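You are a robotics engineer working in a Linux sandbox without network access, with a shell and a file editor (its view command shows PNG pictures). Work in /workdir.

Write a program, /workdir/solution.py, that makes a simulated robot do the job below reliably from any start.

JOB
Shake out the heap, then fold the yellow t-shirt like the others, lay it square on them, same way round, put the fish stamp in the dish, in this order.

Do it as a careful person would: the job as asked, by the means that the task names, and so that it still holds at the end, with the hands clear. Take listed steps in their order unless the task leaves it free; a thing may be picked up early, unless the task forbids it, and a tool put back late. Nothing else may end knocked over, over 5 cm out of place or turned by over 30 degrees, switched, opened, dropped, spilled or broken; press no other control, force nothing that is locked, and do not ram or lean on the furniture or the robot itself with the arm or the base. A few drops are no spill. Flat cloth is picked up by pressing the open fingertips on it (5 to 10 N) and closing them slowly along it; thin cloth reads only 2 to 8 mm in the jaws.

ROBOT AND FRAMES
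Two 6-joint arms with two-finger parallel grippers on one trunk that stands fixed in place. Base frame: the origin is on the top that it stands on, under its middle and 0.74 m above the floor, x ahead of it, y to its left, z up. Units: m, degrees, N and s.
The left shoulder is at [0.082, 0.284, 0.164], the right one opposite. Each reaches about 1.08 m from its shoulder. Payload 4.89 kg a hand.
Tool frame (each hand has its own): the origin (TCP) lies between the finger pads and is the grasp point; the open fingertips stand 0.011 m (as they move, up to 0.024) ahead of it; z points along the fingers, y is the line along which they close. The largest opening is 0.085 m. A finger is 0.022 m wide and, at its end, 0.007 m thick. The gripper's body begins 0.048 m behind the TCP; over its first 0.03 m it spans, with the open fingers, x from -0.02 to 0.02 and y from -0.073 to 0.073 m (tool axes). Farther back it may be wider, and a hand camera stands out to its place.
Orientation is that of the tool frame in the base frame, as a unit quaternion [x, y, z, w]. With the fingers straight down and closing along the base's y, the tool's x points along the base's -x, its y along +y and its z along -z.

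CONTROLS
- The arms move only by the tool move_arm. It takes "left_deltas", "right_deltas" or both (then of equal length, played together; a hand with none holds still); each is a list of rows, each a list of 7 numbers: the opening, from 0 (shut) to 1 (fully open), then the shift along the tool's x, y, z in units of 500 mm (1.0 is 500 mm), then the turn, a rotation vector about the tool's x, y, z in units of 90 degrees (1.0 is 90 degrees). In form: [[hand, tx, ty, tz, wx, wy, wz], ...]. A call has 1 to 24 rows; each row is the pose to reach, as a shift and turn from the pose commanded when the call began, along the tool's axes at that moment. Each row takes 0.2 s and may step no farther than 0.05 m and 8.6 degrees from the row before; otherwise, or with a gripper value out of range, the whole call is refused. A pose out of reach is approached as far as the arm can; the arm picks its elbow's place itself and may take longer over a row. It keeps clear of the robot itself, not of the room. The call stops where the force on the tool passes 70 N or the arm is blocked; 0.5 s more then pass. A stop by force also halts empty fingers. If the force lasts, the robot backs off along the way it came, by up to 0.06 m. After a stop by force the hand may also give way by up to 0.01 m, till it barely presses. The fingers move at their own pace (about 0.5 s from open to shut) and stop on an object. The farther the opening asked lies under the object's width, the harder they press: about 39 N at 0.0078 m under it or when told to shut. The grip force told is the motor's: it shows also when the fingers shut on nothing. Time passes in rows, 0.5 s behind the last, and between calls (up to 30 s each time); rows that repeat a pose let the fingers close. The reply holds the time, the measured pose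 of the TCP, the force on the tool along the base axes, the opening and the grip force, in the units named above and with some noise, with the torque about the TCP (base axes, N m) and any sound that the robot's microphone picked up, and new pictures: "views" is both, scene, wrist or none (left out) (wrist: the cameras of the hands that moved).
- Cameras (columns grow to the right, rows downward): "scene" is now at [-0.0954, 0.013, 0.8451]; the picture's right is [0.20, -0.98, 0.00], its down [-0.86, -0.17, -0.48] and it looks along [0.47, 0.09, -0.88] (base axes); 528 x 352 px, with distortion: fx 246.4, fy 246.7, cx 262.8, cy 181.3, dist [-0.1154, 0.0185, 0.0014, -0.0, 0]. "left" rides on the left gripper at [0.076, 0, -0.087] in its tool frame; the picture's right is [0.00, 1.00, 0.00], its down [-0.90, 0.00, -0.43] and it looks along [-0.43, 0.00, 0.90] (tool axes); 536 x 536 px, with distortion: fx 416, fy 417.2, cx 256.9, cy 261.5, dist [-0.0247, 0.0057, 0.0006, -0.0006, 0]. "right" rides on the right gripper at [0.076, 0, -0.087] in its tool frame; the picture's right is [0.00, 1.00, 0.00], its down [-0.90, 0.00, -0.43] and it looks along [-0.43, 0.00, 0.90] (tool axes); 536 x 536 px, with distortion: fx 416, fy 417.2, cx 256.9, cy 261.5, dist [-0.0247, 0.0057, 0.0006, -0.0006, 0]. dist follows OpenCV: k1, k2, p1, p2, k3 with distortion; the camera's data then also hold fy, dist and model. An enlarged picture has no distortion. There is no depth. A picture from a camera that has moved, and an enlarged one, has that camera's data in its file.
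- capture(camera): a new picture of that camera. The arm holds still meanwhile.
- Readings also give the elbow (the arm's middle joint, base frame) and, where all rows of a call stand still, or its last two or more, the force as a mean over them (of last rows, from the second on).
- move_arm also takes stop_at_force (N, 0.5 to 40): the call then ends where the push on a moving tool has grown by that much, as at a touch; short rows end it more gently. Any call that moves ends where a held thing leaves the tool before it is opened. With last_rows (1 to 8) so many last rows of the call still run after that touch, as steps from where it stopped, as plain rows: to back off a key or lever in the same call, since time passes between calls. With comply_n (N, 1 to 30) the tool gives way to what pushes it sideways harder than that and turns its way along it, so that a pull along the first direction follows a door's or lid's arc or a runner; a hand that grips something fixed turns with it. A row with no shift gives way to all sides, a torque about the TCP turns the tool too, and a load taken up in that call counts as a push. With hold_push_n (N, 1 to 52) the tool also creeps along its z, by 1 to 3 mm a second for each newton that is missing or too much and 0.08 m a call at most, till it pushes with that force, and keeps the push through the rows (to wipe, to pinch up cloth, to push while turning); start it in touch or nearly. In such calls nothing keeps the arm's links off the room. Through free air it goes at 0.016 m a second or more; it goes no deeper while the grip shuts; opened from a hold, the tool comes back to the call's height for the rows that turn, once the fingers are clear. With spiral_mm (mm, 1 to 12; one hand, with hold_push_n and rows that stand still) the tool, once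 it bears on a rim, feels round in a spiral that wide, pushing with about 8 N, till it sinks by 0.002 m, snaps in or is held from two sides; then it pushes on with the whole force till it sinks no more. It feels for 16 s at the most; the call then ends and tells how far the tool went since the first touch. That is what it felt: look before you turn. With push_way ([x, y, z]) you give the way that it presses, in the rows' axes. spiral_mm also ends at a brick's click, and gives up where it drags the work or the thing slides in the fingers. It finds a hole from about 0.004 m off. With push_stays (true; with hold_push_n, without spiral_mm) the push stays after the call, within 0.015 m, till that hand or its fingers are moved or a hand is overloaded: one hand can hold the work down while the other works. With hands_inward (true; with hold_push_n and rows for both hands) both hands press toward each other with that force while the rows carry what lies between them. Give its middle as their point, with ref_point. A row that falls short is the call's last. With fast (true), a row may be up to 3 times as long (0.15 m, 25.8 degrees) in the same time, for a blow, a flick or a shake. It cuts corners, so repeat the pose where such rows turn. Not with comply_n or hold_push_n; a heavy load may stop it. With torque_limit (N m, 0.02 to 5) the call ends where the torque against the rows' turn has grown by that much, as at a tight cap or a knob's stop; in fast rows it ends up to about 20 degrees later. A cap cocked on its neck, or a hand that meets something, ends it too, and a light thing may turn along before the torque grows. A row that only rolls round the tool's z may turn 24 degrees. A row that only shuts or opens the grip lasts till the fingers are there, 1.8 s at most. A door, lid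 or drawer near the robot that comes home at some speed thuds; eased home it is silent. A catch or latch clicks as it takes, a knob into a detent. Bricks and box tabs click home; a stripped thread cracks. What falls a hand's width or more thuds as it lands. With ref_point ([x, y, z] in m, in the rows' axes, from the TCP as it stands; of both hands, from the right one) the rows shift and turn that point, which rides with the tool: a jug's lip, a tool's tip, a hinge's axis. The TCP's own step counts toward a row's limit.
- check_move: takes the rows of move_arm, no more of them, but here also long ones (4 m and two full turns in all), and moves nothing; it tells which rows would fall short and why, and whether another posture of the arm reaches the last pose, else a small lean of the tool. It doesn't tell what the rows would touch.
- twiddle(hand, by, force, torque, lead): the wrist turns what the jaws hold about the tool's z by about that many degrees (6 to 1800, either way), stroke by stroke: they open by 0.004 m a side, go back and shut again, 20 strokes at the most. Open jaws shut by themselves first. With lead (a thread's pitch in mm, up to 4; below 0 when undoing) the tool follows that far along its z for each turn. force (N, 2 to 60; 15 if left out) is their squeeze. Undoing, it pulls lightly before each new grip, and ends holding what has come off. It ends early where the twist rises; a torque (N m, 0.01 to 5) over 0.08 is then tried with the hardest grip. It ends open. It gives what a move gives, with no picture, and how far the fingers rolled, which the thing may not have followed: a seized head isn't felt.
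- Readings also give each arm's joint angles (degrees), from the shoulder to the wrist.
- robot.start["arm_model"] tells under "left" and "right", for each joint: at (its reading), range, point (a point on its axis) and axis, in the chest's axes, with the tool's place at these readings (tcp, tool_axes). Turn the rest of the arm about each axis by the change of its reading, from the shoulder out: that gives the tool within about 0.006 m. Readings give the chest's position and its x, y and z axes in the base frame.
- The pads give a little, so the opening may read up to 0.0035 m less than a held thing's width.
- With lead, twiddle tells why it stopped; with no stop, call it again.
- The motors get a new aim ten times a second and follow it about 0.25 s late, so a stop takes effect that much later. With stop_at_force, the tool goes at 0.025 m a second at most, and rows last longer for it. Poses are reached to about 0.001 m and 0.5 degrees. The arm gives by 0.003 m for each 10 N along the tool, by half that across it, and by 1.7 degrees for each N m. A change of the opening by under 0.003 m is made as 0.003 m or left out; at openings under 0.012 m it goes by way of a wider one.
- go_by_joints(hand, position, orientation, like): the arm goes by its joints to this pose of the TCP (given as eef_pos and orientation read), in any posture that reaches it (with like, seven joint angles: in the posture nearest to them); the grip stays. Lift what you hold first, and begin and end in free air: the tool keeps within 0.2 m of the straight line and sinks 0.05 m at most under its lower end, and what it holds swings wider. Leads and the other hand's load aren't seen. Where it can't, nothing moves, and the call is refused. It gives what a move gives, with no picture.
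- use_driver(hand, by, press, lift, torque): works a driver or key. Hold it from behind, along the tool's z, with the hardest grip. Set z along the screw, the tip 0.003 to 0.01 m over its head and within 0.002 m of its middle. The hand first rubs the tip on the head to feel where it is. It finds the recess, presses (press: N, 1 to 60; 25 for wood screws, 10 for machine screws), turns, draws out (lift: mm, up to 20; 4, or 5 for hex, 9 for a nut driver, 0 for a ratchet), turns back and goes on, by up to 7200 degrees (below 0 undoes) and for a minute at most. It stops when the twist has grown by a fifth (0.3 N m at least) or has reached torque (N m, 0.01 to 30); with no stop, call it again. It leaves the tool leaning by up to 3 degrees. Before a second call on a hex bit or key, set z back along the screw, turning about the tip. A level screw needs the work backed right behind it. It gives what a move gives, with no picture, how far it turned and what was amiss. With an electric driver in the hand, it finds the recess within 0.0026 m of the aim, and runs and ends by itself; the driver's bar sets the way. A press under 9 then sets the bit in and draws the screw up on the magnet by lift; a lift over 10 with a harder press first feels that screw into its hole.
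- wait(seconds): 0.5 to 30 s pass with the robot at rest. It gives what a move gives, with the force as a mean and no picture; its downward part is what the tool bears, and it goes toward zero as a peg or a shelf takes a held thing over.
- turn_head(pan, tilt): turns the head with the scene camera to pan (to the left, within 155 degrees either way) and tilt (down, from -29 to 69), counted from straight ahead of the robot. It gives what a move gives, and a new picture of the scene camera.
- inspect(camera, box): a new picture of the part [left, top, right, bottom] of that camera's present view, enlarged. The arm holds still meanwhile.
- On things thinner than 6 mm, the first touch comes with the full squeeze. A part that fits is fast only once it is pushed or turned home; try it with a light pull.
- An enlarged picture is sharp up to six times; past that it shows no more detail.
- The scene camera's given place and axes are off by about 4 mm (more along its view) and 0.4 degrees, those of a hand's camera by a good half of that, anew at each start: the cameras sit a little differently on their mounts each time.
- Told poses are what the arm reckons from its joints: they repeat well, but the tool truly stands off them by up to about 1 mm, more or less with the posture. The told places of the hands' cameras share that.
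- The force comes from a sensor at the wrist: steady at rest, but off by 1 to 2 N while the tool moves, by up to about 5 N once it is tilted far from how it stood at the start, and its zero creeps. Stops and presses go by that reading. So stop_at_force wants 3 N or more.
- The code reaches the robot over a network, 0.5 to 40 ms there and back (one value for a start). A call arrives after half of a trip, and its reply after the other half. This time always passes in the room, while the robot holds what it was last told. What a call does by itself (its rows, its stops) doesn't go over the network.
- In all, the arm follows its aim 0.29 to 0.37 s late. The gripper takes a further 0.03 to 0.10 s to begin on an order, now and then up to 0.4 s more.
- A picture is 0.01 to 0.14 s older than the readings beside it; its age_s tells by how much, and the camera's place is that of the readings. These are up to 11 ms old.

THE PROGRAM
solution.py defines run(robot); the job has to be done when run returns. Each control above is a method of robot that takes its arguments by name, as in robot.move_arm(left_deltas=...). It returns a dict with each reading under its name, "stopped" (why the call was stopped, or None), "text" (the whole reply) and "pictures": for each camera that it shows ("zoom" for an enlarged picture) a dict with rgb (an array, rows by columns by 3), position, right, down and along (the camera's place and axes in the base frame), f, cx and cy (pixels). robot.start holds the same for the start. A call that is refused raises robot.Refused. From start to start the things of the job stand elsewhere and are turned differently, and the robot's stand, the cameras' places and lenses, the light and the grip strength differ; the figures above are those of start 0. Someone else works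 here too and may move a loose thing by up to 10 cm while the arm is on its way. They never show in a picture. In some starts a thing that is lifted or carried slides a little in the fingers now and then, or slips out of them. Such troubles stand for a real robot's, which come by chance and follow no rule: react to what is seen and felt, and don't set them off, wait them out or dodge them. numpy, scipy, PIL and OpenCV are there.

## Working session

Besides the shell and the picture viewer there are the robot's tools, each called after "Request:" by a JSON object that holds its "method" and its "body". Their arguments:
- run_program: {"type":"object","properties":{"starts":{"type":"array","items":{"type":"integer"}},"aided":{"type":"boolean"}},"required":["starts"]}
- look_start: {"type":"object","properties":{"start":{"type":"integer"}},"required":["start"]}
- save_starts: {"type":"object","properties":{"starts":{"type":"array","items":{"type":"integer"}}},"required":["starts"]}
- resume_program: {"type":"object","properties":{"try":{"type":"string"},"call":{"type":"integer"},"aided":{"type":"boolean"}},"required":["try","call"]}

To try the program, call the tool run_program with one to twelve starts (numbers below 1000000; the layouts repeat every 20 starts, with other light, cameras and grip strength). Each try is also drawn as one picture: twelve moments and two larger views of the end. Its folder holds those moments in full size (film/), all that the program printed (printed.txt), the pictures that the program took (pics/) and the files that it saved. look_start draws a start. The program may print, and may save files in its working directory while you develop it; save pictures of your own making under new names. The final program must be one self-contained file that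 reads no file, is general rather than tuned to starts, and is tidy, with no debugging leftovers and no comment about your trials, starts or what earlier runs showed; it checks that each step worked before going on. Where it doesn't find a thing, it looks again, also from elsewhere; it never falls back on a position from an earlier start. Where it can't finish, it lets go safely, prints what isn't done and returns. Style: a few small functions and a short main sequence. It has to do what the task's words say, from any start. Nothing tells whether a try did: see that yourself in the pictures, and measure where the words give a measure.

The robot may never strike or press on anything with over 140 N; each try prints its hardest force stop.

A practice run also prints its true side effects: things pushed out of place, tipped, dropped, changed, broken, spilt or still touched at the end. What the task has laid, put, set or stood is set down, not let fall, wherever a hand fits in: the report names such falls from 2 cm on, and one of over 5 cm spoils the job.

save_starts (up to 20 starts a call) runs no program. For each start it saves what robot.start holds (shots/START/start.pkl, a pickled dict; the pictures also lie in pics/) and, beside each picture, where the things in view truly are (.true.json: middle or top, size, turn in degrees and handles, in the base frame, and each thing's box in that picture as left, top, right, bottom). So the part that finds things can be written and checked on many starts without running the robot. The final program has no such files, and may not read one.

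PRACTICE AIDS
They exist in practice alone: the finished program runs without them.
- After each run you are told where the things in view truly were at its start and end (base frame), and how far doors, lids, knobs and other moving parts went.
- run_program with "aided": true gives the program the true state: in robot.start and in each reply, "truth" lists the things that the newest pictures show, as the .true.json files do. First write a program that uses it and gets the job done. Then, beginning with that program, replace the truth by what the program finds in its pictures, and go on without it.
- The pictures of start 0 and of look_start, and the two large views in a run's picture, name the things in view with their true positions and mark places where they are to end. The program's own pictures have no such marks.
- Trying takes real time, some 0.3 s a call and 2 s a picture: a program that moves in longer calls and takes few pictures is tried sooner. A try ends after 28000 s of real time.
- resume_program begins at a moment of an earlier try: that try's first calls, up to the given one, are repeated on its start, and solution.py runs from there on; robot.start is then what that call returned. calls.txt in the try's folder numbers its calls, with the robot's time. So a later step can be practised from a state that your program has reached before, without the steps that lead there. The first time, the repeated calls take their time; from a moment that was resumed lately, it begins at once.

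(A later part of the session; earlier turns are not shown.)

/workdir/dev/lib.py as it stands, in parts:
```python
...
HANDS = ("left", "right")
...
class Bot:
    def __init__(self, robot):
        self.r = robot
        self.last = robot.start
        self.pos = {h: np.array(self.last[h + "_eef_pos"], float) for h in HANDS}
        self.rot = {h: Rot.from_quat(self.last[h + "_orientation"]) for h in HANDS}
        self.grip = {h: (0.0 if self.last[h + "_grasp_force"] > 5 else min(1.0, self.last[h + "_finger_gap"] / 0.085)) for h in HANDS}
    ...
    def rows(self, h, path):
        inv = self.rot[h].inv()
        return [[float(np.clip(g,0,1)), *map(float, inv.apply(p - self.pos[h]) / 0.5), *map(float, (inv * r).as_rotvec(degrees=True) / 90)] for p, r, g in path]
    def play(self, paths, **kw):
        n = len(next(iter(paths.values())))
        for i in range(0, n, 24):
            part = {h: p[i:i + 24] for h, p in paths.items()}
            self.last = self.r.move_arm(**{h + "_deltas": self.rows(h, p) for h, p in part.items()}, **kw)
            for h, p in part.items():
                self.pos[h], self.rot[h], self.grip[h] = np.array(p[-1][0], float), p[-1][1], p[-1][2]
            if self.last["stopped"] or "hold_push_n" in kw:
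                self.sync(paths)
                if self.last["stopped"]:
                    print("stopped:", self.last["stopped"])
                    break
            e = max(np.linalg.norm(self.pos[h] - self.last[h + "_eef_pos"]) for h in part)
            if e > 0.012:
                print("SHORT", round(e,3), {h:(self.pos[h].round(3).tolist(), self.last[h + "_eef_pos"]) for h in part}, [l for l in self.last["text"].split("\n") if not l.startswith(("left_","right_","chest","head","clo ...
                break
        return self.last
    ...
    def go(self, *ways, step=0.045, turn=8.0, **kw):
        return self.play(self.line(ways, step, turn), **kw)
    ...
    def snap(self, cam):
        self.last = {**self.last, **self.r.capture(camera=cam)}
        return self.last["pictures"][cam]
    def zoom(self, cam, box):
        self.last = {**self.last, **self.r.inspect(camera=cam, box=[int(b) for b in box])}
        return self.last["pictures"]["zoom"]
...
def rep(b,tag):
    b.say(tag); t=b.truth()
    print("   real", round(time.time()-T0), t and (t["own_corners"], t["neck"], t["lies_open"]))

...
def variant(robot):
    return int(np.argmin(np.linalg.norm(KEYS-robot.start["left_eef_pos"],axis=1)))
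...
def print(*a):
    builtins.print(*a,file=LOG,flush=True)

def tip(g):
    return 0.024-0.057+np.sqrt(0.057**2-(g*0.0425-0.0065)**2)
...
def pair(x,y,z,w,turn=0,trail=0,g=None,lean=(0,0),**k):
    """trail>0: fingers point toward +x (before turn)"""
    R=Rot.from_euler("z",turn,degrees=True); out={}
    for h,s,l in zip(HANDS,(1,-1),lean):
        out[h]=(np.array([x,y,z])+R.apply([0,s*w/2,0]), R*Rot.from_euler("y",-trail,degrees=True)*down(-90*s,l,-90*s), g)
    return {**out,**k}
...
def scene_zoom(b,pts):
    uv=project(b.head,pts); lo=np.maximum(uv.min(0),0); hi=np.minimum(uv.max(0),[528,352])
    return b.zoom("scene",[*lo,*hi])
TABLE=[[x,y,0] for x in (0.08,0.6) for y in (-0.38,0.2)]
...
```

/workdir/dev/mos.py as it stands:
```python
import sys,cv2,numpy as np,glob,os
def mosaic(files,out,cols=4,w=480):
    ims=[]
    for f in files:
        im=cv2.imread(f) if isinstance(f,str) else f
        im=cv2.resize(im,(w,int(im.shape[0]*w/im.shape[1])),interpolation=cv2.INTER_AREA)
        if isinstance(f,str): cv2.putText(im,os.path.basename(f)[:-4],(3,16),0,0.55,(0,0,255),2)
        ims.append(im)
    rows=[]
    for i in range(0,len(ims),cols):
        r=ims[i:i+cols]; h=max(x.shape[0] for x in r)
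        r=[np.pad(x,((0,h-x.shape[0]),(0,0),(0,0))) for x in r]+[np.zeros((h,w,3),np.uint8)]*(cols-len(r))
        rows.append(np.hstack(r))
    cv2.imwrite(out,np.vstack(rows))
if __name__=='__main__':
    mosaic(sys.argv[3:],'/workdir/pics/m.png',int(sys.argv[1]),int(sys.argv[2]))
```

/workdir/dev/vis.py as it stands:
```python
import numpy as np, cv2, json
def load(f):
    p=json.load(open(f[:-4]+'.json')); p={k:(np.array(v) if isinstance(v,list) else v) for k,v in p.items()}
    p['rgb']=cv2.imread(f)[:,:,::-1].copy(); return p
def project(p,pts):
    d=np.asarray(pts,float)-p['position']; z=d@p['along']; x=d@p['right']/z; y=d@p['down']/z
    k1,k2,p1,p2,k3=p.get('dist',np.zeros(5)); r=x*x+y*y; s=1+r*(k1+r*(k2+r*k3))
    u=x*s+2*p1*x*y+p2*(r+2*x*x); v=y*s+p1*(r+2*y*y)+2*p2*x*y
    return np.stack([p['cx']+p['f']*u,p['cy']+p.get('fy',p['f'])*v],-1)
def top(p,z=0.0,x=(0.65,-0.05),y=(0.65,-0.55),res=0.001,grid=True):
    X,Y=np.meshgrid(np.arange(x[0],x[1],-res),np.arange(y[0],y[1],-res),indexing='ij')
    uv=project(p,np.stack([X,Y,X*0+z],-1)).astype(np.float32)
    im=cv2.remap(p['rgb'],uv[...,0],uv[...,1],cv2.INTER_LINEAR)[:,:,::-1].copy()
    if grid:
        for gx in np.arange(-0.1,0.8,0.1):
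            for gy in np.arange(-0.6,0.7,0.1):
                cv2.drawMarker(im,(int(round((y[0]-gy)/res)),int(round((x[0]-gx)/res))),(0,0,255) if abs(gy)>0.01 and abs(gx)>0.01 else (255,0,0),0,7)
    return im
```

```bash
cd /workdir; cat > dev/lg.py <<'EOF'
import sys,re,glob
for f in sorted(glob.glob(f'/workdir/runs/{sys.argv[1]}_*/log.txt')):
    print('##',f.split('/')[-2],end=' ')
    for l in open(f):
        m=re.match(r'(\S+) t (\S+) .*gap (\S+) (\S+) \|.*gap (\S+) (\S+)',l)
        if m:
            g=m.groups(); print(f"{g[0]}@{g[1]}"+(f"({float(g[2])*1e3:.1f}/{float(g[3]):.0f},{float(g[4])*1e3:.1f}/{float(g[5]):.0f})" if float(g[2])<0.03 else ""),end=' ')
        elif l.startswith('   real'): print(l.strip()[-6:].strip(' ,)]'),end='; ')
        else: print(l.strip()[:330],end='; ')
    print()
EOF
python3 dev/lg.py 006; cd dev; python3 -c "
from vis import *; from mos import mosaic; import glob
ims=[]
for s in [0,1,4,5,8,2,3,6,7,9]:
    fs=sorted(glob.glob(f'../runs/006_start{s}/pics/*zoom.png'))
    ims+=[top(load(f),x=(0.62,0.05),y=(0.22,-0.38),res=0.0014) for f in (fs[0],fs[-1])]
mosaic(ims,'../pics/m.png',4,400)"
```

```text
## 006_start0 0 0 False; grip@9.4(5.9/9,5.6/8) 0.19; lift@13.2(5.6/7,5.2/7) 0.16; laid@17.1(5.6/6,5.2/7) 0.62; stopped: stopped in row 5 (right hand): the arm was blocked (upper arm on something outside); the commanded pose is now the measured one; A@19.7(25.6/0,25.2/0) 0.65; hem@23.3(3.2/39,2.9/39) 0.62; up@26.2(3.2/39,2.9/38) 0.13; shake@28.6(3.2/39,2.9/39) 0.13; laid2@34.1(3.2/38,2.9/39) 0.93; stopped: stopped in row 4 (right hand): the arm was blocked (upper arm on something outside); the commanded pose is now the measured one; B@36.4(25.2/0,25.9/0) 0.94; end@39.8 0.94; 
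## 006_start1 1 1 False; grip@14.0(5.5/15,7.1/5) 0.19; lift@17.6(4.8/13,6.0/3) 0.16; laid@21.6(4.8/13,6.0/3) 0.62; stopped: stopped in row 5 (right hand): the arm was blocked (upper arm on something outside); the commanded pose is now the measured one; A@24.1(26.0/0,25.3/0) 0.64; hem@33.3(8.0/6,6.4/4) 0.61; up@36.1(3.7/21,3.7/21) 0.12; shake@38.5(3.7/20,3.7/21) 0.15; laid2@44.0(3.7/21,3.7/21) 0.91; stopped: stopped in row 4 (right hand): the arm was blocked (upper arm on something outside); the commanded pose is now the measured one; B@46.3(25.5/0,25.5/0) 0.92; end@49.5 0.92; 
## 006_start2 2 0 True; grip@8.8(4.5/27,6.7/7) 0.19; lift@12.4(4.5/26,6.1/4) 0.22; laid@16.3(4.5/27,6.1/4) 0.65; stopped: stopped in row 5 (right hand): the arm was blocked (upper arm on something outside); the commanded pose is now the measured one; A@18.8(25.3/0,25.3/0) 0.68; hem@22.2(3.2/26,3.2/27) 0.68; up@25.1(3.2/27,3.2/27) 0.14; shake@27.6(3.2/27,3.2/26) 0.17; stopped: stopped in row 9 (right hand): the arm was blocked (upper arm on something outside); the commanded pose is now the measured one; laid2@30.7(3.2/27,3.2/27) 0.15; B@34.5 0.25; end@37.6 0.25; 
## 006_start3 3 1 True; grip@14.2(4.4/31,7.8/5) 0.19; lift@17.9(4.4/30,4.4/36) 0.22; laid@21.7(4.4/30,4.4/36) 0.66; stopped: stopped in row 5 (right hand): the arm was blocked (upper arm on something outside); the commanded pose is now the measured one; A@24.1(25.2/0,25.2/0) 0.69; hem@29.1(3.7/21,3.7/26) 0.66; up@31.9(3.7/22,3.7/26) 0.14; shake@34.2(3.7/21,3.7/26) 0.13; stopped: stopped in row 12 (right hand): the arm was blocked (upper arm on something outside); the commanded pose is now the measured one; laid2@37.8(3.3/36,3.7/25) 0.15; B@42.2 0.38; end@45.3 0.38; 
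## 006_start4 4 2 False; grip@14.2(6.7/7,6.1/8) 0.19; lift@17.9(3.8/39,5.1/5) 0.17; laid@21.7(3.8/39,5.1/5) 0.61; stopped: stopped in row 5 (right hand): the arm was blocked (upper arm on something outside); the commanded pose is now the measured one; A@24.2(25.3/0,25.3/0) 0.65; hem@33.8(3.2/39,4.5/7) 0.62; up@36.7(3.2/39,3.8/7) 0.14; shake@39.0(3.2/39,3.8/7) 0.13; laid2@44.5(3.2/38,3.8/6) 0.91; stopped: stopped in row 4 (right hand): the arm was blocked (upper arm on something outside); the commanded pose is now the measured one; B@46.8(25.3/0,25.3/0) 0.92; end@50.0 0.92; 
## 006_start5 5 3 False; grip@8.7(4.3/39,4.3/39) 0.19; lift@12.4(4.1/39,4.1/39) 0.17; laid@16.3(4.1/38,4.1/39) 0.61; stopped: stopped in row 5 (right hand): the arm was blocked (upper arm on something outside); the commanded pose is now the measured one; A@18.8(26.0/0,25.2/0) 0.63; hem@23.1(4.8/8,3.2/40) 0.59; up@26.3(4.8/7,3.2/39) 0.13; shake@28.7(4.8/8,3.2/39) 0.14; laid2@34.2(4.8/8,3.2/39) 0.9; stopped: stopped in row 4 (right hand): the arm was blocked (upper arm on something outside); the commanded pose is now the measured one; B@36.5(25.6/0,25.2/0) 0.92; end@39.9 0.93; 
## 006_start6 6 2 True; grip@15.0(5.2/11,4.3/38) 0.19; lift@18.7(4.8/9,4.1/38) 0.21; laid@22.6(4.8/9,4.1/38) 0.66; stopped: stopped in row 5 (right hand): the arm was blocked (upper arm on something outside); the commanded pose is now the measured one; A@25.1(26.0/0,25.2/0) 0.69; hem@34.9(2.8/40,3.6/9) 0.68; up@37.8(2.8/40,3.2/7) 0.13; shake@40.3(2.8/41,3.2/7) 0.15; stopped: stopped in row 9 (right hand): the arm was blocked (upper arm on something outside); the commanded pose is now the measured one; laid2@42.6(2.8/40,3.2/7) 0.15; B@46.5 0.25; end@49.6 0.25; 
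## 006_start7 7 3 True; grip@8.6(6.4/7,5.6/15) 0.19; lift@12.2(4.5/23,4.8/14) 0.22; laid@16.0(4.5/23,5.1/14) 0.66; stopped: stopped in row 5 (right hand): the arm was blocked (upper arm on something outside); the commanded pose is now the measured one; A@18.5(25.6/0,25.3/0) 0.69; hem@22.0(4.5/7,6.7/4) 0.67; up@24.8(4.0/6,3.5/23) 0.14; shake@27.2(4.0/6,3.5/23) 0.16; stopped: stopped in row 12 (right hand): the arm was blocked (upper arm on something outside); the commanded pose is now the measured one; laid2@30.9(4.0/6,3.5/23) 0.15; B@34.7 0.24; end@37.8 0.24; 
## 006_start8 8 4 False; grip@13.6(7.5/5,8.1/3) 0.19; lift@17.4(4.3/26,4.3/24) 0.16; laid@21.3(4.3/26,4.3/24) 0.61; stopped: stopped in row 5 (right hand): the arm was blocked (upper arm on something outside); the commanded pose is now the measured one; A@23.7(25.5/0,25.2/0) 0.64; hem@28.5(3.5/20,3.2/21) 0.61; up@32.4(3.5/19,3.2/22) 0.12; shake@35.7(3.5/19,3.2/22) 0.12; laid2@41.2(3.5/20,3.2/21) 0.9; stopped: stopped in row 7 (right hand): the arm was blocked (upper arm on something outside); the commanded pose is now the measured one; B@43.9 0.91; end@47.1 0.91; 
## 006_start9 9 4 True; grip@10.7(4.1/34,4.8/27) 0.19; lift@14.4(4.1/35,4.3/26) 0.23; laid@18.3(4.1/35,4.3/27) 0.65; stopped: stopped in row 5 (right hand): the arm was blocked (upper arm on something outside); the commanded pose is now the measured one; A@20.8(25.9/0,25.7/0) 0.68; hem@29.9(4.1/12,5.3/4) 0.68; up@32.8(4.1/11,3.1/34) 0.14; shake@35.1(4.1/11,3.1/35) 0.14; stopped: stopped in row 9 (right hand): the arm was blocked (upper arm on something outside); the commanded pose is now the measured one; laid2@38.2(4.1/10,3.1/35) 0.15; B@42.1 0.24; end@45.2 0.24; 
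```

View /workdir/pics/m.png

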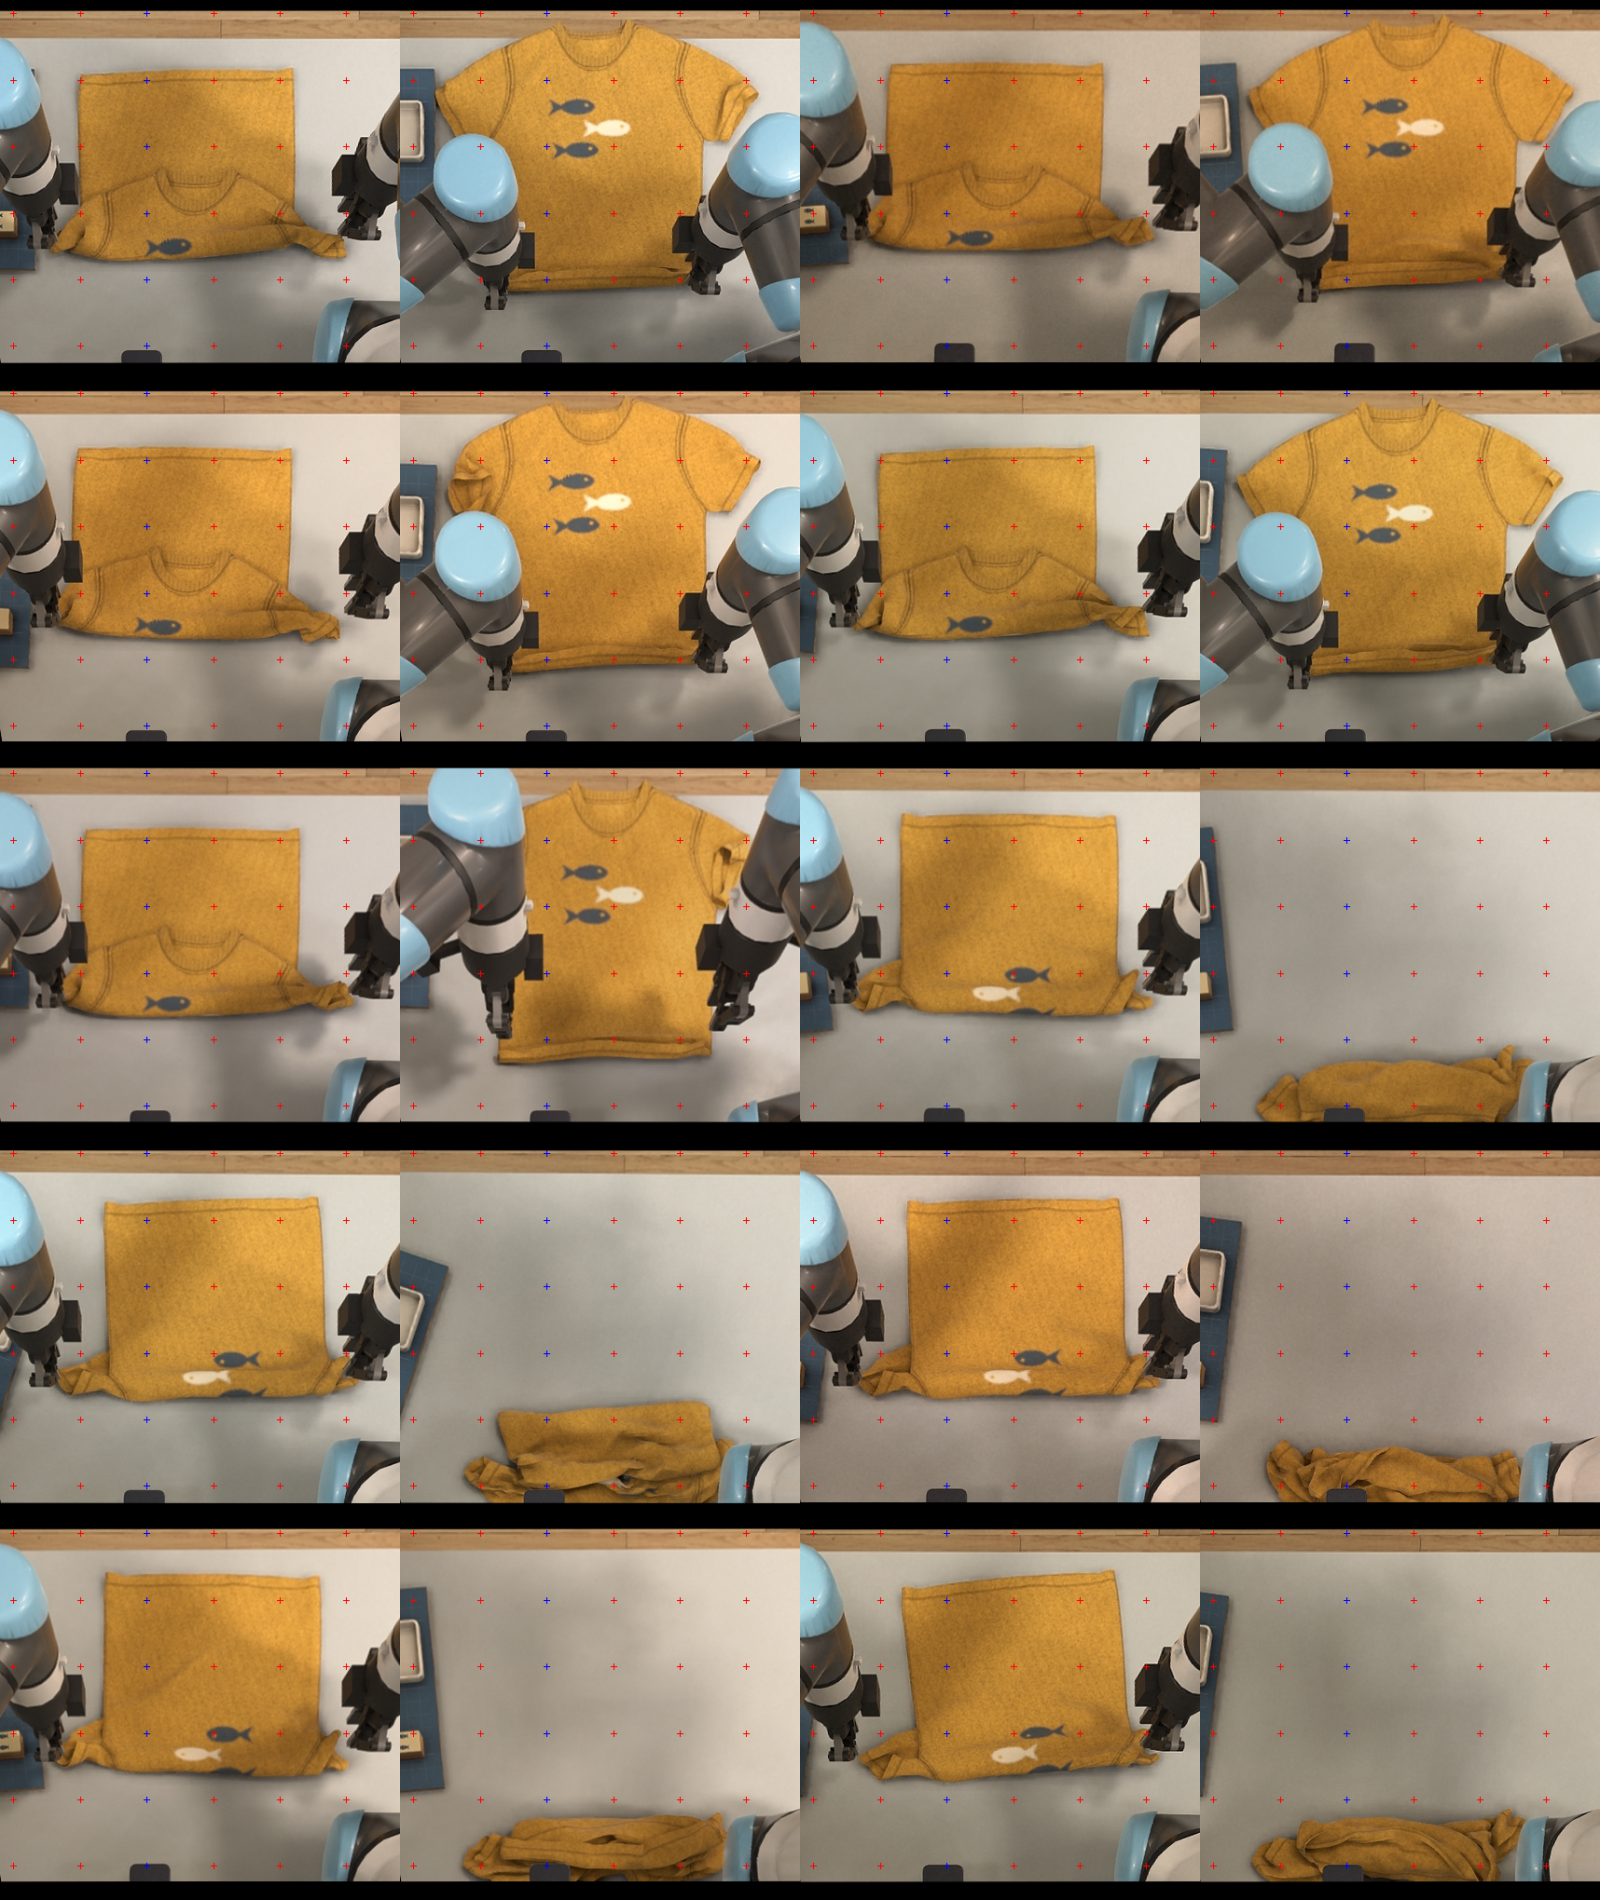

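```bash
cd /workdir; cat > dev/kin.py <<'EOF'
import numpy as np, pickle
from scipy.spatial.transform import Rotation as Rot
from scipy.optimize import least_squares
M=pickle.load(open('/workdir/shots/0/start.pkl','rb'))['arm_model']
def fk(h,q):
    m=M[h]; R=Rot.identity(); t=np.zeros(3); pts=[]
    for i in range(7):
        p=np.array(m['point'][i]); pts.append(R.apply(p)+t)
        r=Rot.from_rotvec(np.array(m['axis'][i])*np.radians(q[i]-m['at'][i]))
        t=R.apply(p-r.apply(p))+t; R=R*r
    pts.append(R.apply(m['tcp'])+t)
    return np.array(pts)+[0,0,0.164], R*Rot.from_matrix(np.array(m['tool_axes']).T)
def ik(h,pos,rot,q0=None):
    def f(q):
        p,r=fk(h,q); return np.r_[p[-1]-pos,0.3*(r*rot.inv()).as_rotvec(),q[2]]
    s=least_squares(f,M[h]['at'] if q0 is None else q0); return s.x,s.cost
DOWN = Rot.from_quat([0, 1, 0, 0])
def down(yaw=0.0, lean=0.0, lean_to=0.0):
    a = np.radians(lean_to); axis = np.array([np.sin(a), -np.cos(a), 0.0])
    return Rot.from_rotvec(np.radians(lean) * axis) * Rot.from_euler("z", yaw, degrees=True) * DOWN
EOF
grep -h "^A \|^B \|^laid2" runs/006_start[0823]/log.txt | sed 's/| l.*| r/ r/'; cd dev; python3 -c "
from kin import *
np.set_printoptions(precision=3,suppress=True,linewidth=200)
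import re
for s,tag,r in [(0,'A ',down(90)),(0,'B ',down(90)),(2,'laid2',down(90,35,180)),(3,'laid2',down(90,35,180))]:
    l=[l for l in open(f'../runs/006_start{s}/log.txt') if l.startswith(tag)][0]
    p=eval(re.search(r'\| r (\[.*?\])',l).group(1)); q,c=ik('right',p,r); print(p,q,c,fk('right',q)[0][3])
print(fk('right',M['right']['at'])[0]);print(fk('right',[0,0,0,90,90,90,0])[0]);print(fk('left',[0,0,0,90,90,90,0])[0])
"; cd ..; python3 dev/mos.py 2 700 runs/002_start0/pics/007_scene.png runs/002_start0/pics/008_scene.png $(ls runs/006_start2/film/* | sed -n '6p;9p')
```

```text
A t 19.7  r [0.2722, -0.2905, 0.068] F[-0.2, 0.4, -0.2] gap 0.0252 0.0
laid2 t 34.1  r [0.198, -0.2217, 0.0357] F[0.3, 0.2, -0.1] gap 0.0029 39.2
B t 36.4  r [0.2102, -0.2215, 0.0421] F[-0.3, 0.1, -0.1] gap 0.0259 0.0
A t 18.8  r [0.2738, -0.29, 0.0694] F[0.1, -0.2, 0.8] gap 0.0253 0.1
laid2 t 30.7  r [0.1345, -0.2213, 0.4376] F[-1.5, 0.4, 1.1] gap 0.0032 26.8
B t 34.5  r [0.4697, -0.2803, 0.2806] F[-0.2, -0.2, 0.0] gap 0.0419 0.0
A t 24.1  r [0.2715, -0.2898, 0.0672] F[-0.1, 0.0, -0.6] gap 0.0252 0.2
laid2 t 37.8  r [0.1312, -0.2214, 0.4386] F[0.6, -0.6, -0.6] gap 0.0037 25.0
B t 42.2  r [0.4697, -0.28, 0.2794] F[0.0, 0.1, 0.2] gap 0.0437 0.1
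A t 23.7  r [0.2724, -0.2903, 0.0695] F[0.2, -0.2, 0.0] gap 0.0252 0.0
laid2 t 41.2  r [0.1897, -0.2213, 0.0349] F[0.1, 0.6, -0.2] gap 0.0032 21.3
B t 43.9  r [0.2102, -0.2212, 0.1108] F[-0.2, 0.3, -0.4] gap 0.0313 0.1
[0.2722, -0.2905, 0.068] [ -1.223 -30.283  -0.    154.599 124.32   89.995 -91.232] 3.357071049595438e-23 [-0.154 -0.408  0.531]
[0.2102, -0.2215, 0.0421] [ 20.311 -24.835   0.    157.486 132.655  89.995 -69.697] 4.8839938186925736e-17 [-0.11  -0.475  0.55 ]
[0.1345, -0.2213, 0.4376] [ 15.6   -26.189   0.     94.253  34.07   81.125 -77.125] 8.827089913200596e-13 [-0.123 -0.464  0.545]
[0.1312, -0.2214, 0.4386] [ 15.777 -26.492  -0.     94.246  33.783  81.026 -76.977] 8.31582493583742e-13 [-0.124 -0.465  0.544]
[[ 0.06  -0.42   0.164]
 [ 0.015 -0.29   0.164]
 [ 0.015 -0.29   0.164]
 [ 0.131 -0.388  0.582]
 [ 0.498 -0.261  0.53 ]
 [ 0.456 -0.141  0.53 ]
 [ 0.55  -0.108  0.43 ]
 [ 0.551 -0.107  0.288]]
[[ 0.06  -0.42   0.164]
 [ 0.06  -0.282  0.164]
 [ 0.06  -0.282  0.164]
 [ 0.06  -0.413  0.589]
 [ 0.452 -0.413  0.589]
 [ 0.452 -0.286  0.589]
 [ 0.552 -0.286  0.489]
 [ 0.552 -0.286  0.347]]
[[0.06  0.42  0.164]
 [0.06  0.282 0.164]
 [0.06  0.282 0.164]
 [0.06  0.413 0.589]
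 [0.452 0.413 0.589]
 [0.452 0.286 0.589]
 [0.552 0.286 0.489]
 [0.552 0.286 0.347]]
```

View /workdir/pics/m.png

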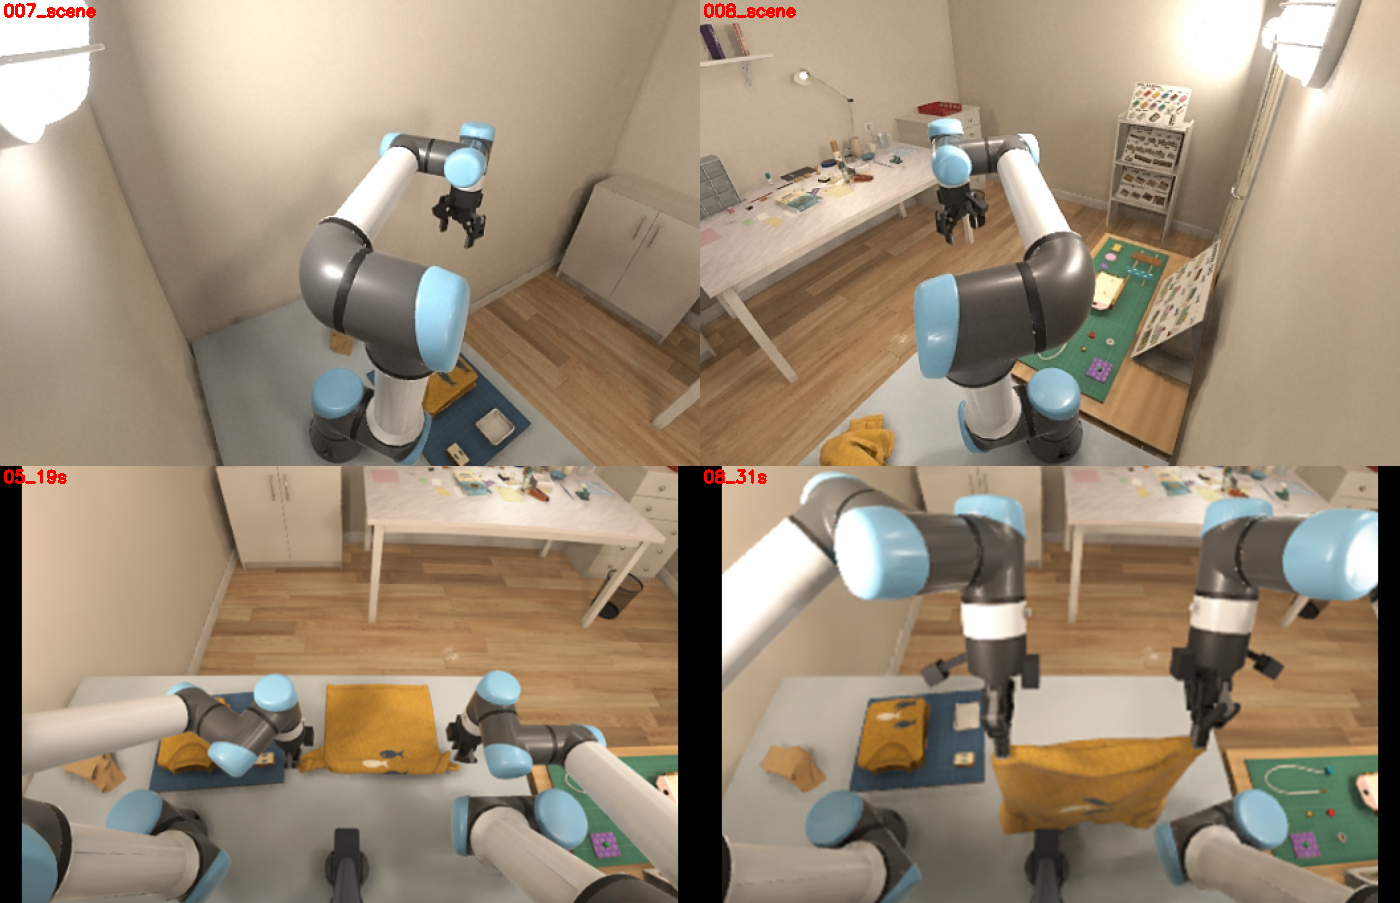

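```bash
cd /workdir; cat >> dev/lib.py <<'EOF'
def skeleton(h, pos, rot):
    """shoulder, upper end, elbow, wrist1, wrist2, W, tcp"""
    s = 1 if h == "left" else -1
    base = np.array([0.06, 0.42 * s, 0.164]); z = rot.apply([0, 0, 1]); W = pos - 0.242 * z
    d = W - base; r = np.hypot(d[0], d[1])
    a = np.arctan2(d[1], d[0]) + s * np.arcsin(min(1, 0.134 / r))
    out = np.array([np.cos(a), np.sin(a), 0]); n = np.array([-out[1], out[0], 0])
    a5 = np.cross(z, n); sing = np.linalg.norm(a5); a5 /= sing
    P = W - 0.1 * a5; u, v = (P - base) @ out, (P - base)[2]; D = np.hypot(u, v)
    e = np.arctan2(v, u) + np.arccos(np.clip((0.425**2 + D * D - 0.392**2) / (2 * 0.425 * D), -1, 1))
    up = 0.425 * (np.cos(e) * out + [0, 0, np.sin(e)]); sh = base - s * 0.138 * n
    return np.array([sh, sh + up, base + up - s * 0.007 * n, P + s * 0.127 * n, P, W, pos-0.05*z, pos + rot.apply([0.08, 0, -0.1])]), D, sing
EOF
cat > dev/dry.py <<'EOF'
"""Dry-run robot: kinematics only, reports the margins of every call."""
import numpy as np, pickle, sys, runpy, os, builtins
from scipy.spatial.transform import Rotation as Rot
os.chdir('/tmp')
L=runpy.run_path('/workdir/dev/lib.py'); skeleton=L['skeleton']
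RAD=np.array([0.06,0.06,0.045,0.045,0.045,0.045,0.025])
def pts(sk):
    t=np.linspace(0,1,12)[:,None]
    return np.vstack([sk[i]*(1-t)+sk[i+1]*t for i in range(7)]),np.repeat(RAD,12)
def margins(pose):
    S={h:skeleton(h,*pose[h]) for h in pose}; P={h:pts(S[h][0]) for h in S}
    dist=lambda a,b:(np.linalg.norm(a[0][:,None]-b[0][None],axis=2)-a[1][:,None]-b[1][None]).min()
    return dict(wall=min(S[h][0][1:3,0].min() for h in S)+0.15, reach=0.817-max(S[h][1] for h in S), sing=min(S[h][2] for h in S),
        arms=dist(P['left'],P['right']), own=min(dist((P[h][0][:12],P[h][1][:12]),(P[h][0][48:],P[h][1][48:])) for h in S),
        mast=min((np.hypot(P[h][0][:,0],P[h][0][:,1])-P[h][1]).min()-0.06 for h in S), table=min((P[h][0][36:,2]-P[h][1][36:])[np.r_[0:24,47]].min() for h in S))
class Dry:
    class Refused(Exception): pass
    def __init__(s,k,truth):
        s.start=pickle.load(open(f'/workdir/shots/{k}/start.pkl','rb')); s.truth=truth; s.n=0
        s.pose={h:(np.array(s.start[h+'_eef_pos']),Rot.from_quat(s.start[h+'_orientation'])) for h in('left','right')}; s.t=0
        s.start=s.reply()
    def reply(s):
        d=dict(s.start); d['clock']=s.t; d['pictures']={**d['pictures'],'zoom':d['pictures']['scene']}; d['truth']=s.truth()
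        for h,(p,r) in s.pose.items(): d[h+'_eef_pos']=list(p); d[h+'_orientation']=list(r.as_quat())
        return d
    def move_arm(s,**kw):
        p0=dict(s.pose); rows={h:kw[h+'_deltas'] for h in p0 if h+'_deltas' in kw}; ms=[]
        for i in range(len(next(iter(rows.values())))):
            for h in rows:
                r=np.array(rows[h][i]); s.pose[h]=(p0[h][0]+p0[h][1].apply(r[1:4]*0.5),p0[h][1]*Rot.from_rotvec(r[4:]*90,degrees=True))
            ms.append(margins(s.pose)); s.t+=0.2
        s.t+=0.7; s.n+=1
        f=sys._getframe(); 
        while f.f_code.co_name in('move_arm','play','go','move'): f=f.f_back
        builtins.print(s.n,f.f_code.co_name,f.f_lineno,f't{s.t:.0f}',' '.join(f"{k} {min(m[k] for m in ms):.3f}@{np.argmin([m[k] for m in ms])}" for k in ms[0] if min(m[k] for m in ms)<(0.5 if k=='sing' else 0.05)))
        return s.reply()
    def __getattr__(s,k): return lambda **kw: s.reply()
EOF
cat > dev/e6.py <<'EOF'
STAGE=[0]
def xy(a): return np.array([a[0],a[1],0.0])
def floor(rot,g):
    return max(-(rot.apply([[sx*0.009,sy*(g*0.0425+0.003),tip(g)] for sx in(1,-1) for sy in (1,-1)])[:,2]))
def hold(L,R,lean=(0,0),trail=0,g=None,**k):
    u=L-R; th=np.degrees(np.arctan2(-u[0],u[1])); w=pair(0,0,0,0,th,trail,g,lean)
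    return {"left":(L,w["left"][1],g),"right":(R,w["right"][1],g),**k}
def pinch2(b,way,g0=0.45,press=0.0,**kw):
    at=lambda dz,g,**k:{**{h:(way[h][0]+[0,0,floor(way[h][1],g)+dz],way[h][1],g) for h in HANDS},**k}
    b.go(at(0.10,g0),at(0.02,g0),at(-press,g0,n=2),at(-press,g0),at(-press,0),at(-press,0,n=2),**kw)
def letgo(b,g=0.25):
    P={h:b.pos[h].copy() for h in HANDS}; Z={h:b.rot[h].apply([0,0,1]) for h in HANDS}
    b.go({h:(None,None,g) for h in HANDS},{h:(P[h]-0.02*Z[h],None,None) for h in HANDS},{h:(P[h]+[0,0,0.08]-0.04*Z[h],None,None) for h in HANDS},pair(0.52,-0.06,0.28,0.5,g=0.45))
def run(robot):
    b = Bot(robot); v=variant(robot); Z=np.array([0,0,1.0])
    t=b.truth(); c=np.array(t["own_corners"]); mid=np.array(t["centre"])
    board=[t for t in robot.start["truth"] if t["name"]=="shirt board"][0]; yaw=board["yaw"]-90
    pile=xy(board["centre"])+Rot.from_euler("z",yaw,degrees=True).apply([0.005,0.07,0]); yaw+=1
    print(v)
    b.head = robot.turn_head(pan=0, tilt=55)["pictures"]["scene"]
    ks=sorted((2,3),key=lambda k:-c[k][1]); spots={}
    for h,k in zip(HANDS,ks):
        p=xy(c[k]); d=(mid-p)[:2]; d/=np.linalg.norm(d); p[:2]+=0.003*d
        spots[h]=(p,down(np.degrees(np.arctan2(d[1],d[0]))))
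    b.go({h:([p[0],p[1]+(0.08 if h=="left" else -0.08),0.25],r,0.5) for h,(p,r) in spots.items()})
    pinch2(b,spots); rep(b,"grip")
    Y=-0.06
    b.go({h:(b.pos[h]+[0,0,0.15],None,None) for h in HANDS},pair(0.55,Y,0.38,0.40),pair(0.64,Y,0.33,0.42),pair(0.62,Y,0.15,0.42),pair(0.5,Y,0.06,0.42,trail=-20),pair(0.26,Y,0.04,0.42,trail=-30)); rep(b,"laid")
    STAGE[0]=1
    letgo(b); scene_zoom(b,TABLE); rep(b,"A")
    t=b.truth(); c=np.array(t["own_corners"]); ks=sorted((0,1),key=lambda k:-c[k][1]); L,R=map(xy,c[ks])
    u=(L-R); u/=np.linalg.norm(u); n=np.array([-u[1],u[0],0])
    ins=[0.004,0.012][v%2]
    pinch2(b,hold(L-0.012*u+ins*n,R+0.012*u+ins*n)); rep(b,"hem")
    w=0.285; front=mid[1]<-0.105
    b.go(pair(0.42,Y,0.25,w),pair(0.40,Y,0.46,w)); rep(b,"up")
    scene_zoom(b,[[0.4,y,z] for y in (-0.33,0.17) for z in (0,0.5)])
    s=1 if front else -1; X=0.39; ln=(0,0)
    P=lambda y,z,tr,**k: pair(X,y,z,w,90*s,-s*tr,**k)
    b.go(pair(0.42,-0.1,0.46,w,45*s,-s*25),P(-0.2,0.46,50),P(-0.36,0.44,60))
    sp=[0.045,0.045,0.1][v%3]
    b.go(P(-0.28,0.38,60),P(-0.1,0.2,60) if v%3 else P(-0.14,0.2,60),P(0.05,0.06,40),P(0.11,0.03,30,step=0.03),step=sp,fast=sp>0.05,turn=8 if sp<0.05 else 15); rep(b,"laid2")
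    STAGE[0]=2
    letgo(b); scene_zoom(b,TABLE); rep(b,"B")
    t=b.truth(); c=np.array(t["own_corners"]); hem=xy(c[:2].mean(0)); neck=xy(t["neck"])
    a=hem-neck; a/=np.linalg.norm(a); n=np.array([a[1],-a[0],0])
    H,back=[(0.15,0.13),(0.12,0.10),(0.18,0.17),(0.15,0.16)][v%4]
    for side in (1,-1):
        o=side*n; L=hem-0.012*a+0.094*o; R=neck+0.015*a+0.094*o
        ln=(0,0) if side>0 else (0,-25)
        pinch2(b,hold(L,R,ln),g0=0.4); rep(b,"side")
        at=lambda d,z,tr=0,**k: hold(L-d*o+z*Z,R-d*o+z*Z,ln,tr,**k)
        b.go(at(0.4*back,0.7*H),at(back,H),at(back,H),views="scene")
        b.go(at(0.045,0.055),at(0.0,0.03),step=0.02)
        letgo(b); scene_zoom(b,TABLE); rep(b,"T")
    t=b.truth(); neck=xy(t["neck"]); m=neck+0.222*a
    ln=(10,30)
    pinch2(b,hold(m-0.078*n,m+0.078*n,ln),g0=[0.5,0.7][v//6%2],press=-0.002); rep(b,"cross")
    w=0.156
    e=Rot.from_euler("z",yaw,degrees=True).apply([1,0,0]); far=pile+0.11*e
    P=lambda d,z,tr,**k: pair(*(far-d*e)[:2],z,w,yaw,tr,lean=ln,**k)
    b.go({h:(b.pos[h]+[0,0,0.3],None,None) for h in HANDS},views="scene")
    b.go(pair(0.45,0.15,0.34,w,-20,-20,lean=ln),P(0.2,0.33,-45),P(0.25,0.3,-50),views="scene"); rep(b,"over")
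    b.go(P(0.13,0.18,-30),P(0.04,0.1,-10),P(0,0.085,0),step=0.025,views="scene"); rep(b,"down")
    Q={h:b.pos[h].copy() for h in HANDS}
    b.go({h:(None,None,0.3) for h in HANDS},{h:(Q[h]+0.1*Z,None,None) for h in HANDS},{"left":([0.55,0.5,0.35],None,None),"right":([0.5,0,0.3],None,None)})
    scene_zoom(b,[[x,y,0.05] for x in (0.18,0.58) for y in (0.2,0.62)]); rep(b,"end")
EOF
cat > dev/d6.py <<'EOF'
import sys; sys.path.insert(0,'/workdir/dev')
from dry import *; import json
G=runpy.run_path('/workdir/solution.py'); k=int(sys.argv[1])
T=json.load(open(f'/workdir/shots/{k}/pics/000_scene.true.json'))['things']
def truth():
    s=G['STAGE'][0]; t=dict(T[0])
    if s==1: t['own_corners']=[[0.52,0.09,0],[0.52,-0.22,0]]
    if s==2: t['own_corners']=[[0.545,0.11,0],[0.235,0.11,0]]; t['neck']=[0.39,-0.28,0]
    return [t]+T[1:]
G['run'](Dry(k,truth))
EOF
cat dev/lib.py dev/e6.py > solution.py; paste <(python3 dev/d6.py 3) <(python3 dev/d6.py 19) | column -t -s$'\t'
```

```text
bash: column: command not found
```

```bash
cd /workdir; python3 dev/d6.py 3 | grep @; echo; python3 dev/d6.py 19 | grep @
```

```text
8 run 168 t28 arms 0.023@16
9 run 170 t32 arms 0.027@0 own 0.029@17
10 letgo 141 t36 wall -0.048@4 own 0.029@0
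12 run 181 t42 wall 0.015@5
13 run 182 t45 wall 0.040@0
19 pinch2 138 t64 table 0.047@15
21 run 191 t71 arms 0.010@23 mast 0.045@23
22 run 192 t75 arms 0.025@0 mast 0.046@0

8 run 168 t28 wall 0.001@17
9 run 170 t32 wall 0.019@0 arms 0.050@16 mast 0.024@16
10 letgo 141 t36 arms 0.044@2 mast 0.024@1
12 run 181 t41 wall 0.015@5
13 run 182 t44 wall 0.040@0
19 pinch2 138 t63 table 0.045@15
21 run 191 t71 arms 0.031@23
22 run 192 t74 arms 0.041@0
```

```bash
cd /workdir; sed -i 's/X=0.39;/X=0.40;/; s/P(-0.36,0.44,60)/P(-0.34,0.44,60)/; s/P(-0.28,0.38,60),P(-0.1,0.2,60) if v%3 else P(-0.14,0.2,60),P(0.05,0.06,40),P(0.11,0.03,30,step=0.03)/P(-0.27,0.38,60),P(-0.08,0.2,45) if v%3 else P(-0.11,0.2,45),P(0.05,0.06,20),P(0.11,0.035,8,step=0.03)/; s/else (0,-25)/else (0,-32)/; s/ln=(10,30)/ln=(15,30)/' dev/e6.py; sed -i 's/0.545,0.11/0.555,0.11/;s/0.235,0.11/0.245,0.11/;s/0.39,-0.28/0.40,-0.28/' dev/d6.py; cat dev/lib.py dev/e6.py > solution.py; python3 dev/d6.py 3 | grep @; echo; python3 dev/d6.py 19 | grep @
```

```text
8 run 168 t28 arms 0.025@17
9 run 170 t32 arms 0.029@0
10 letgo 141 t36 wall 0.018@4
12 run 181 t41 wall 0.027@5
19 pinch2 138 t63 table 0.047@15
21 run 191 t71 arms 0.003@23 mast 0.045@23
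22 run 192 t74 arms 0.017@0 mast 0.046@0

8 run 168 t28 wall 0.003@6
9 run 170 t32 wall 0.036@0
12 run 181 t41 wall 0.027@5
19 pinch2 138 t63 table 0.045@15
21 run 191 t71 arms 0.021@23
22 run 192 t74 arms 0.032@0
```

```bash
cd /workdir; sed -i 's/pair(0.42,-0.1,0.46,w,45\*s/pair(0.45,-0.07,0.46,w,45*s/; s/ln=(15,30)/ln=(22,33)/' dev/e6.py; cat dev/lib.py dev/e6.py > solution.py; python3 dev/d6.py 3 | grep @ | tail -2; python3 dev/d6.py 19 | grep @ | head -1
```

```text
21 run 191 t71 arms -0.011@23 mast 0.046@23
22 run 192 t74 arms 0.005@0 mast 0.047@0
8 run 168 t28 wall 0.021@17
```

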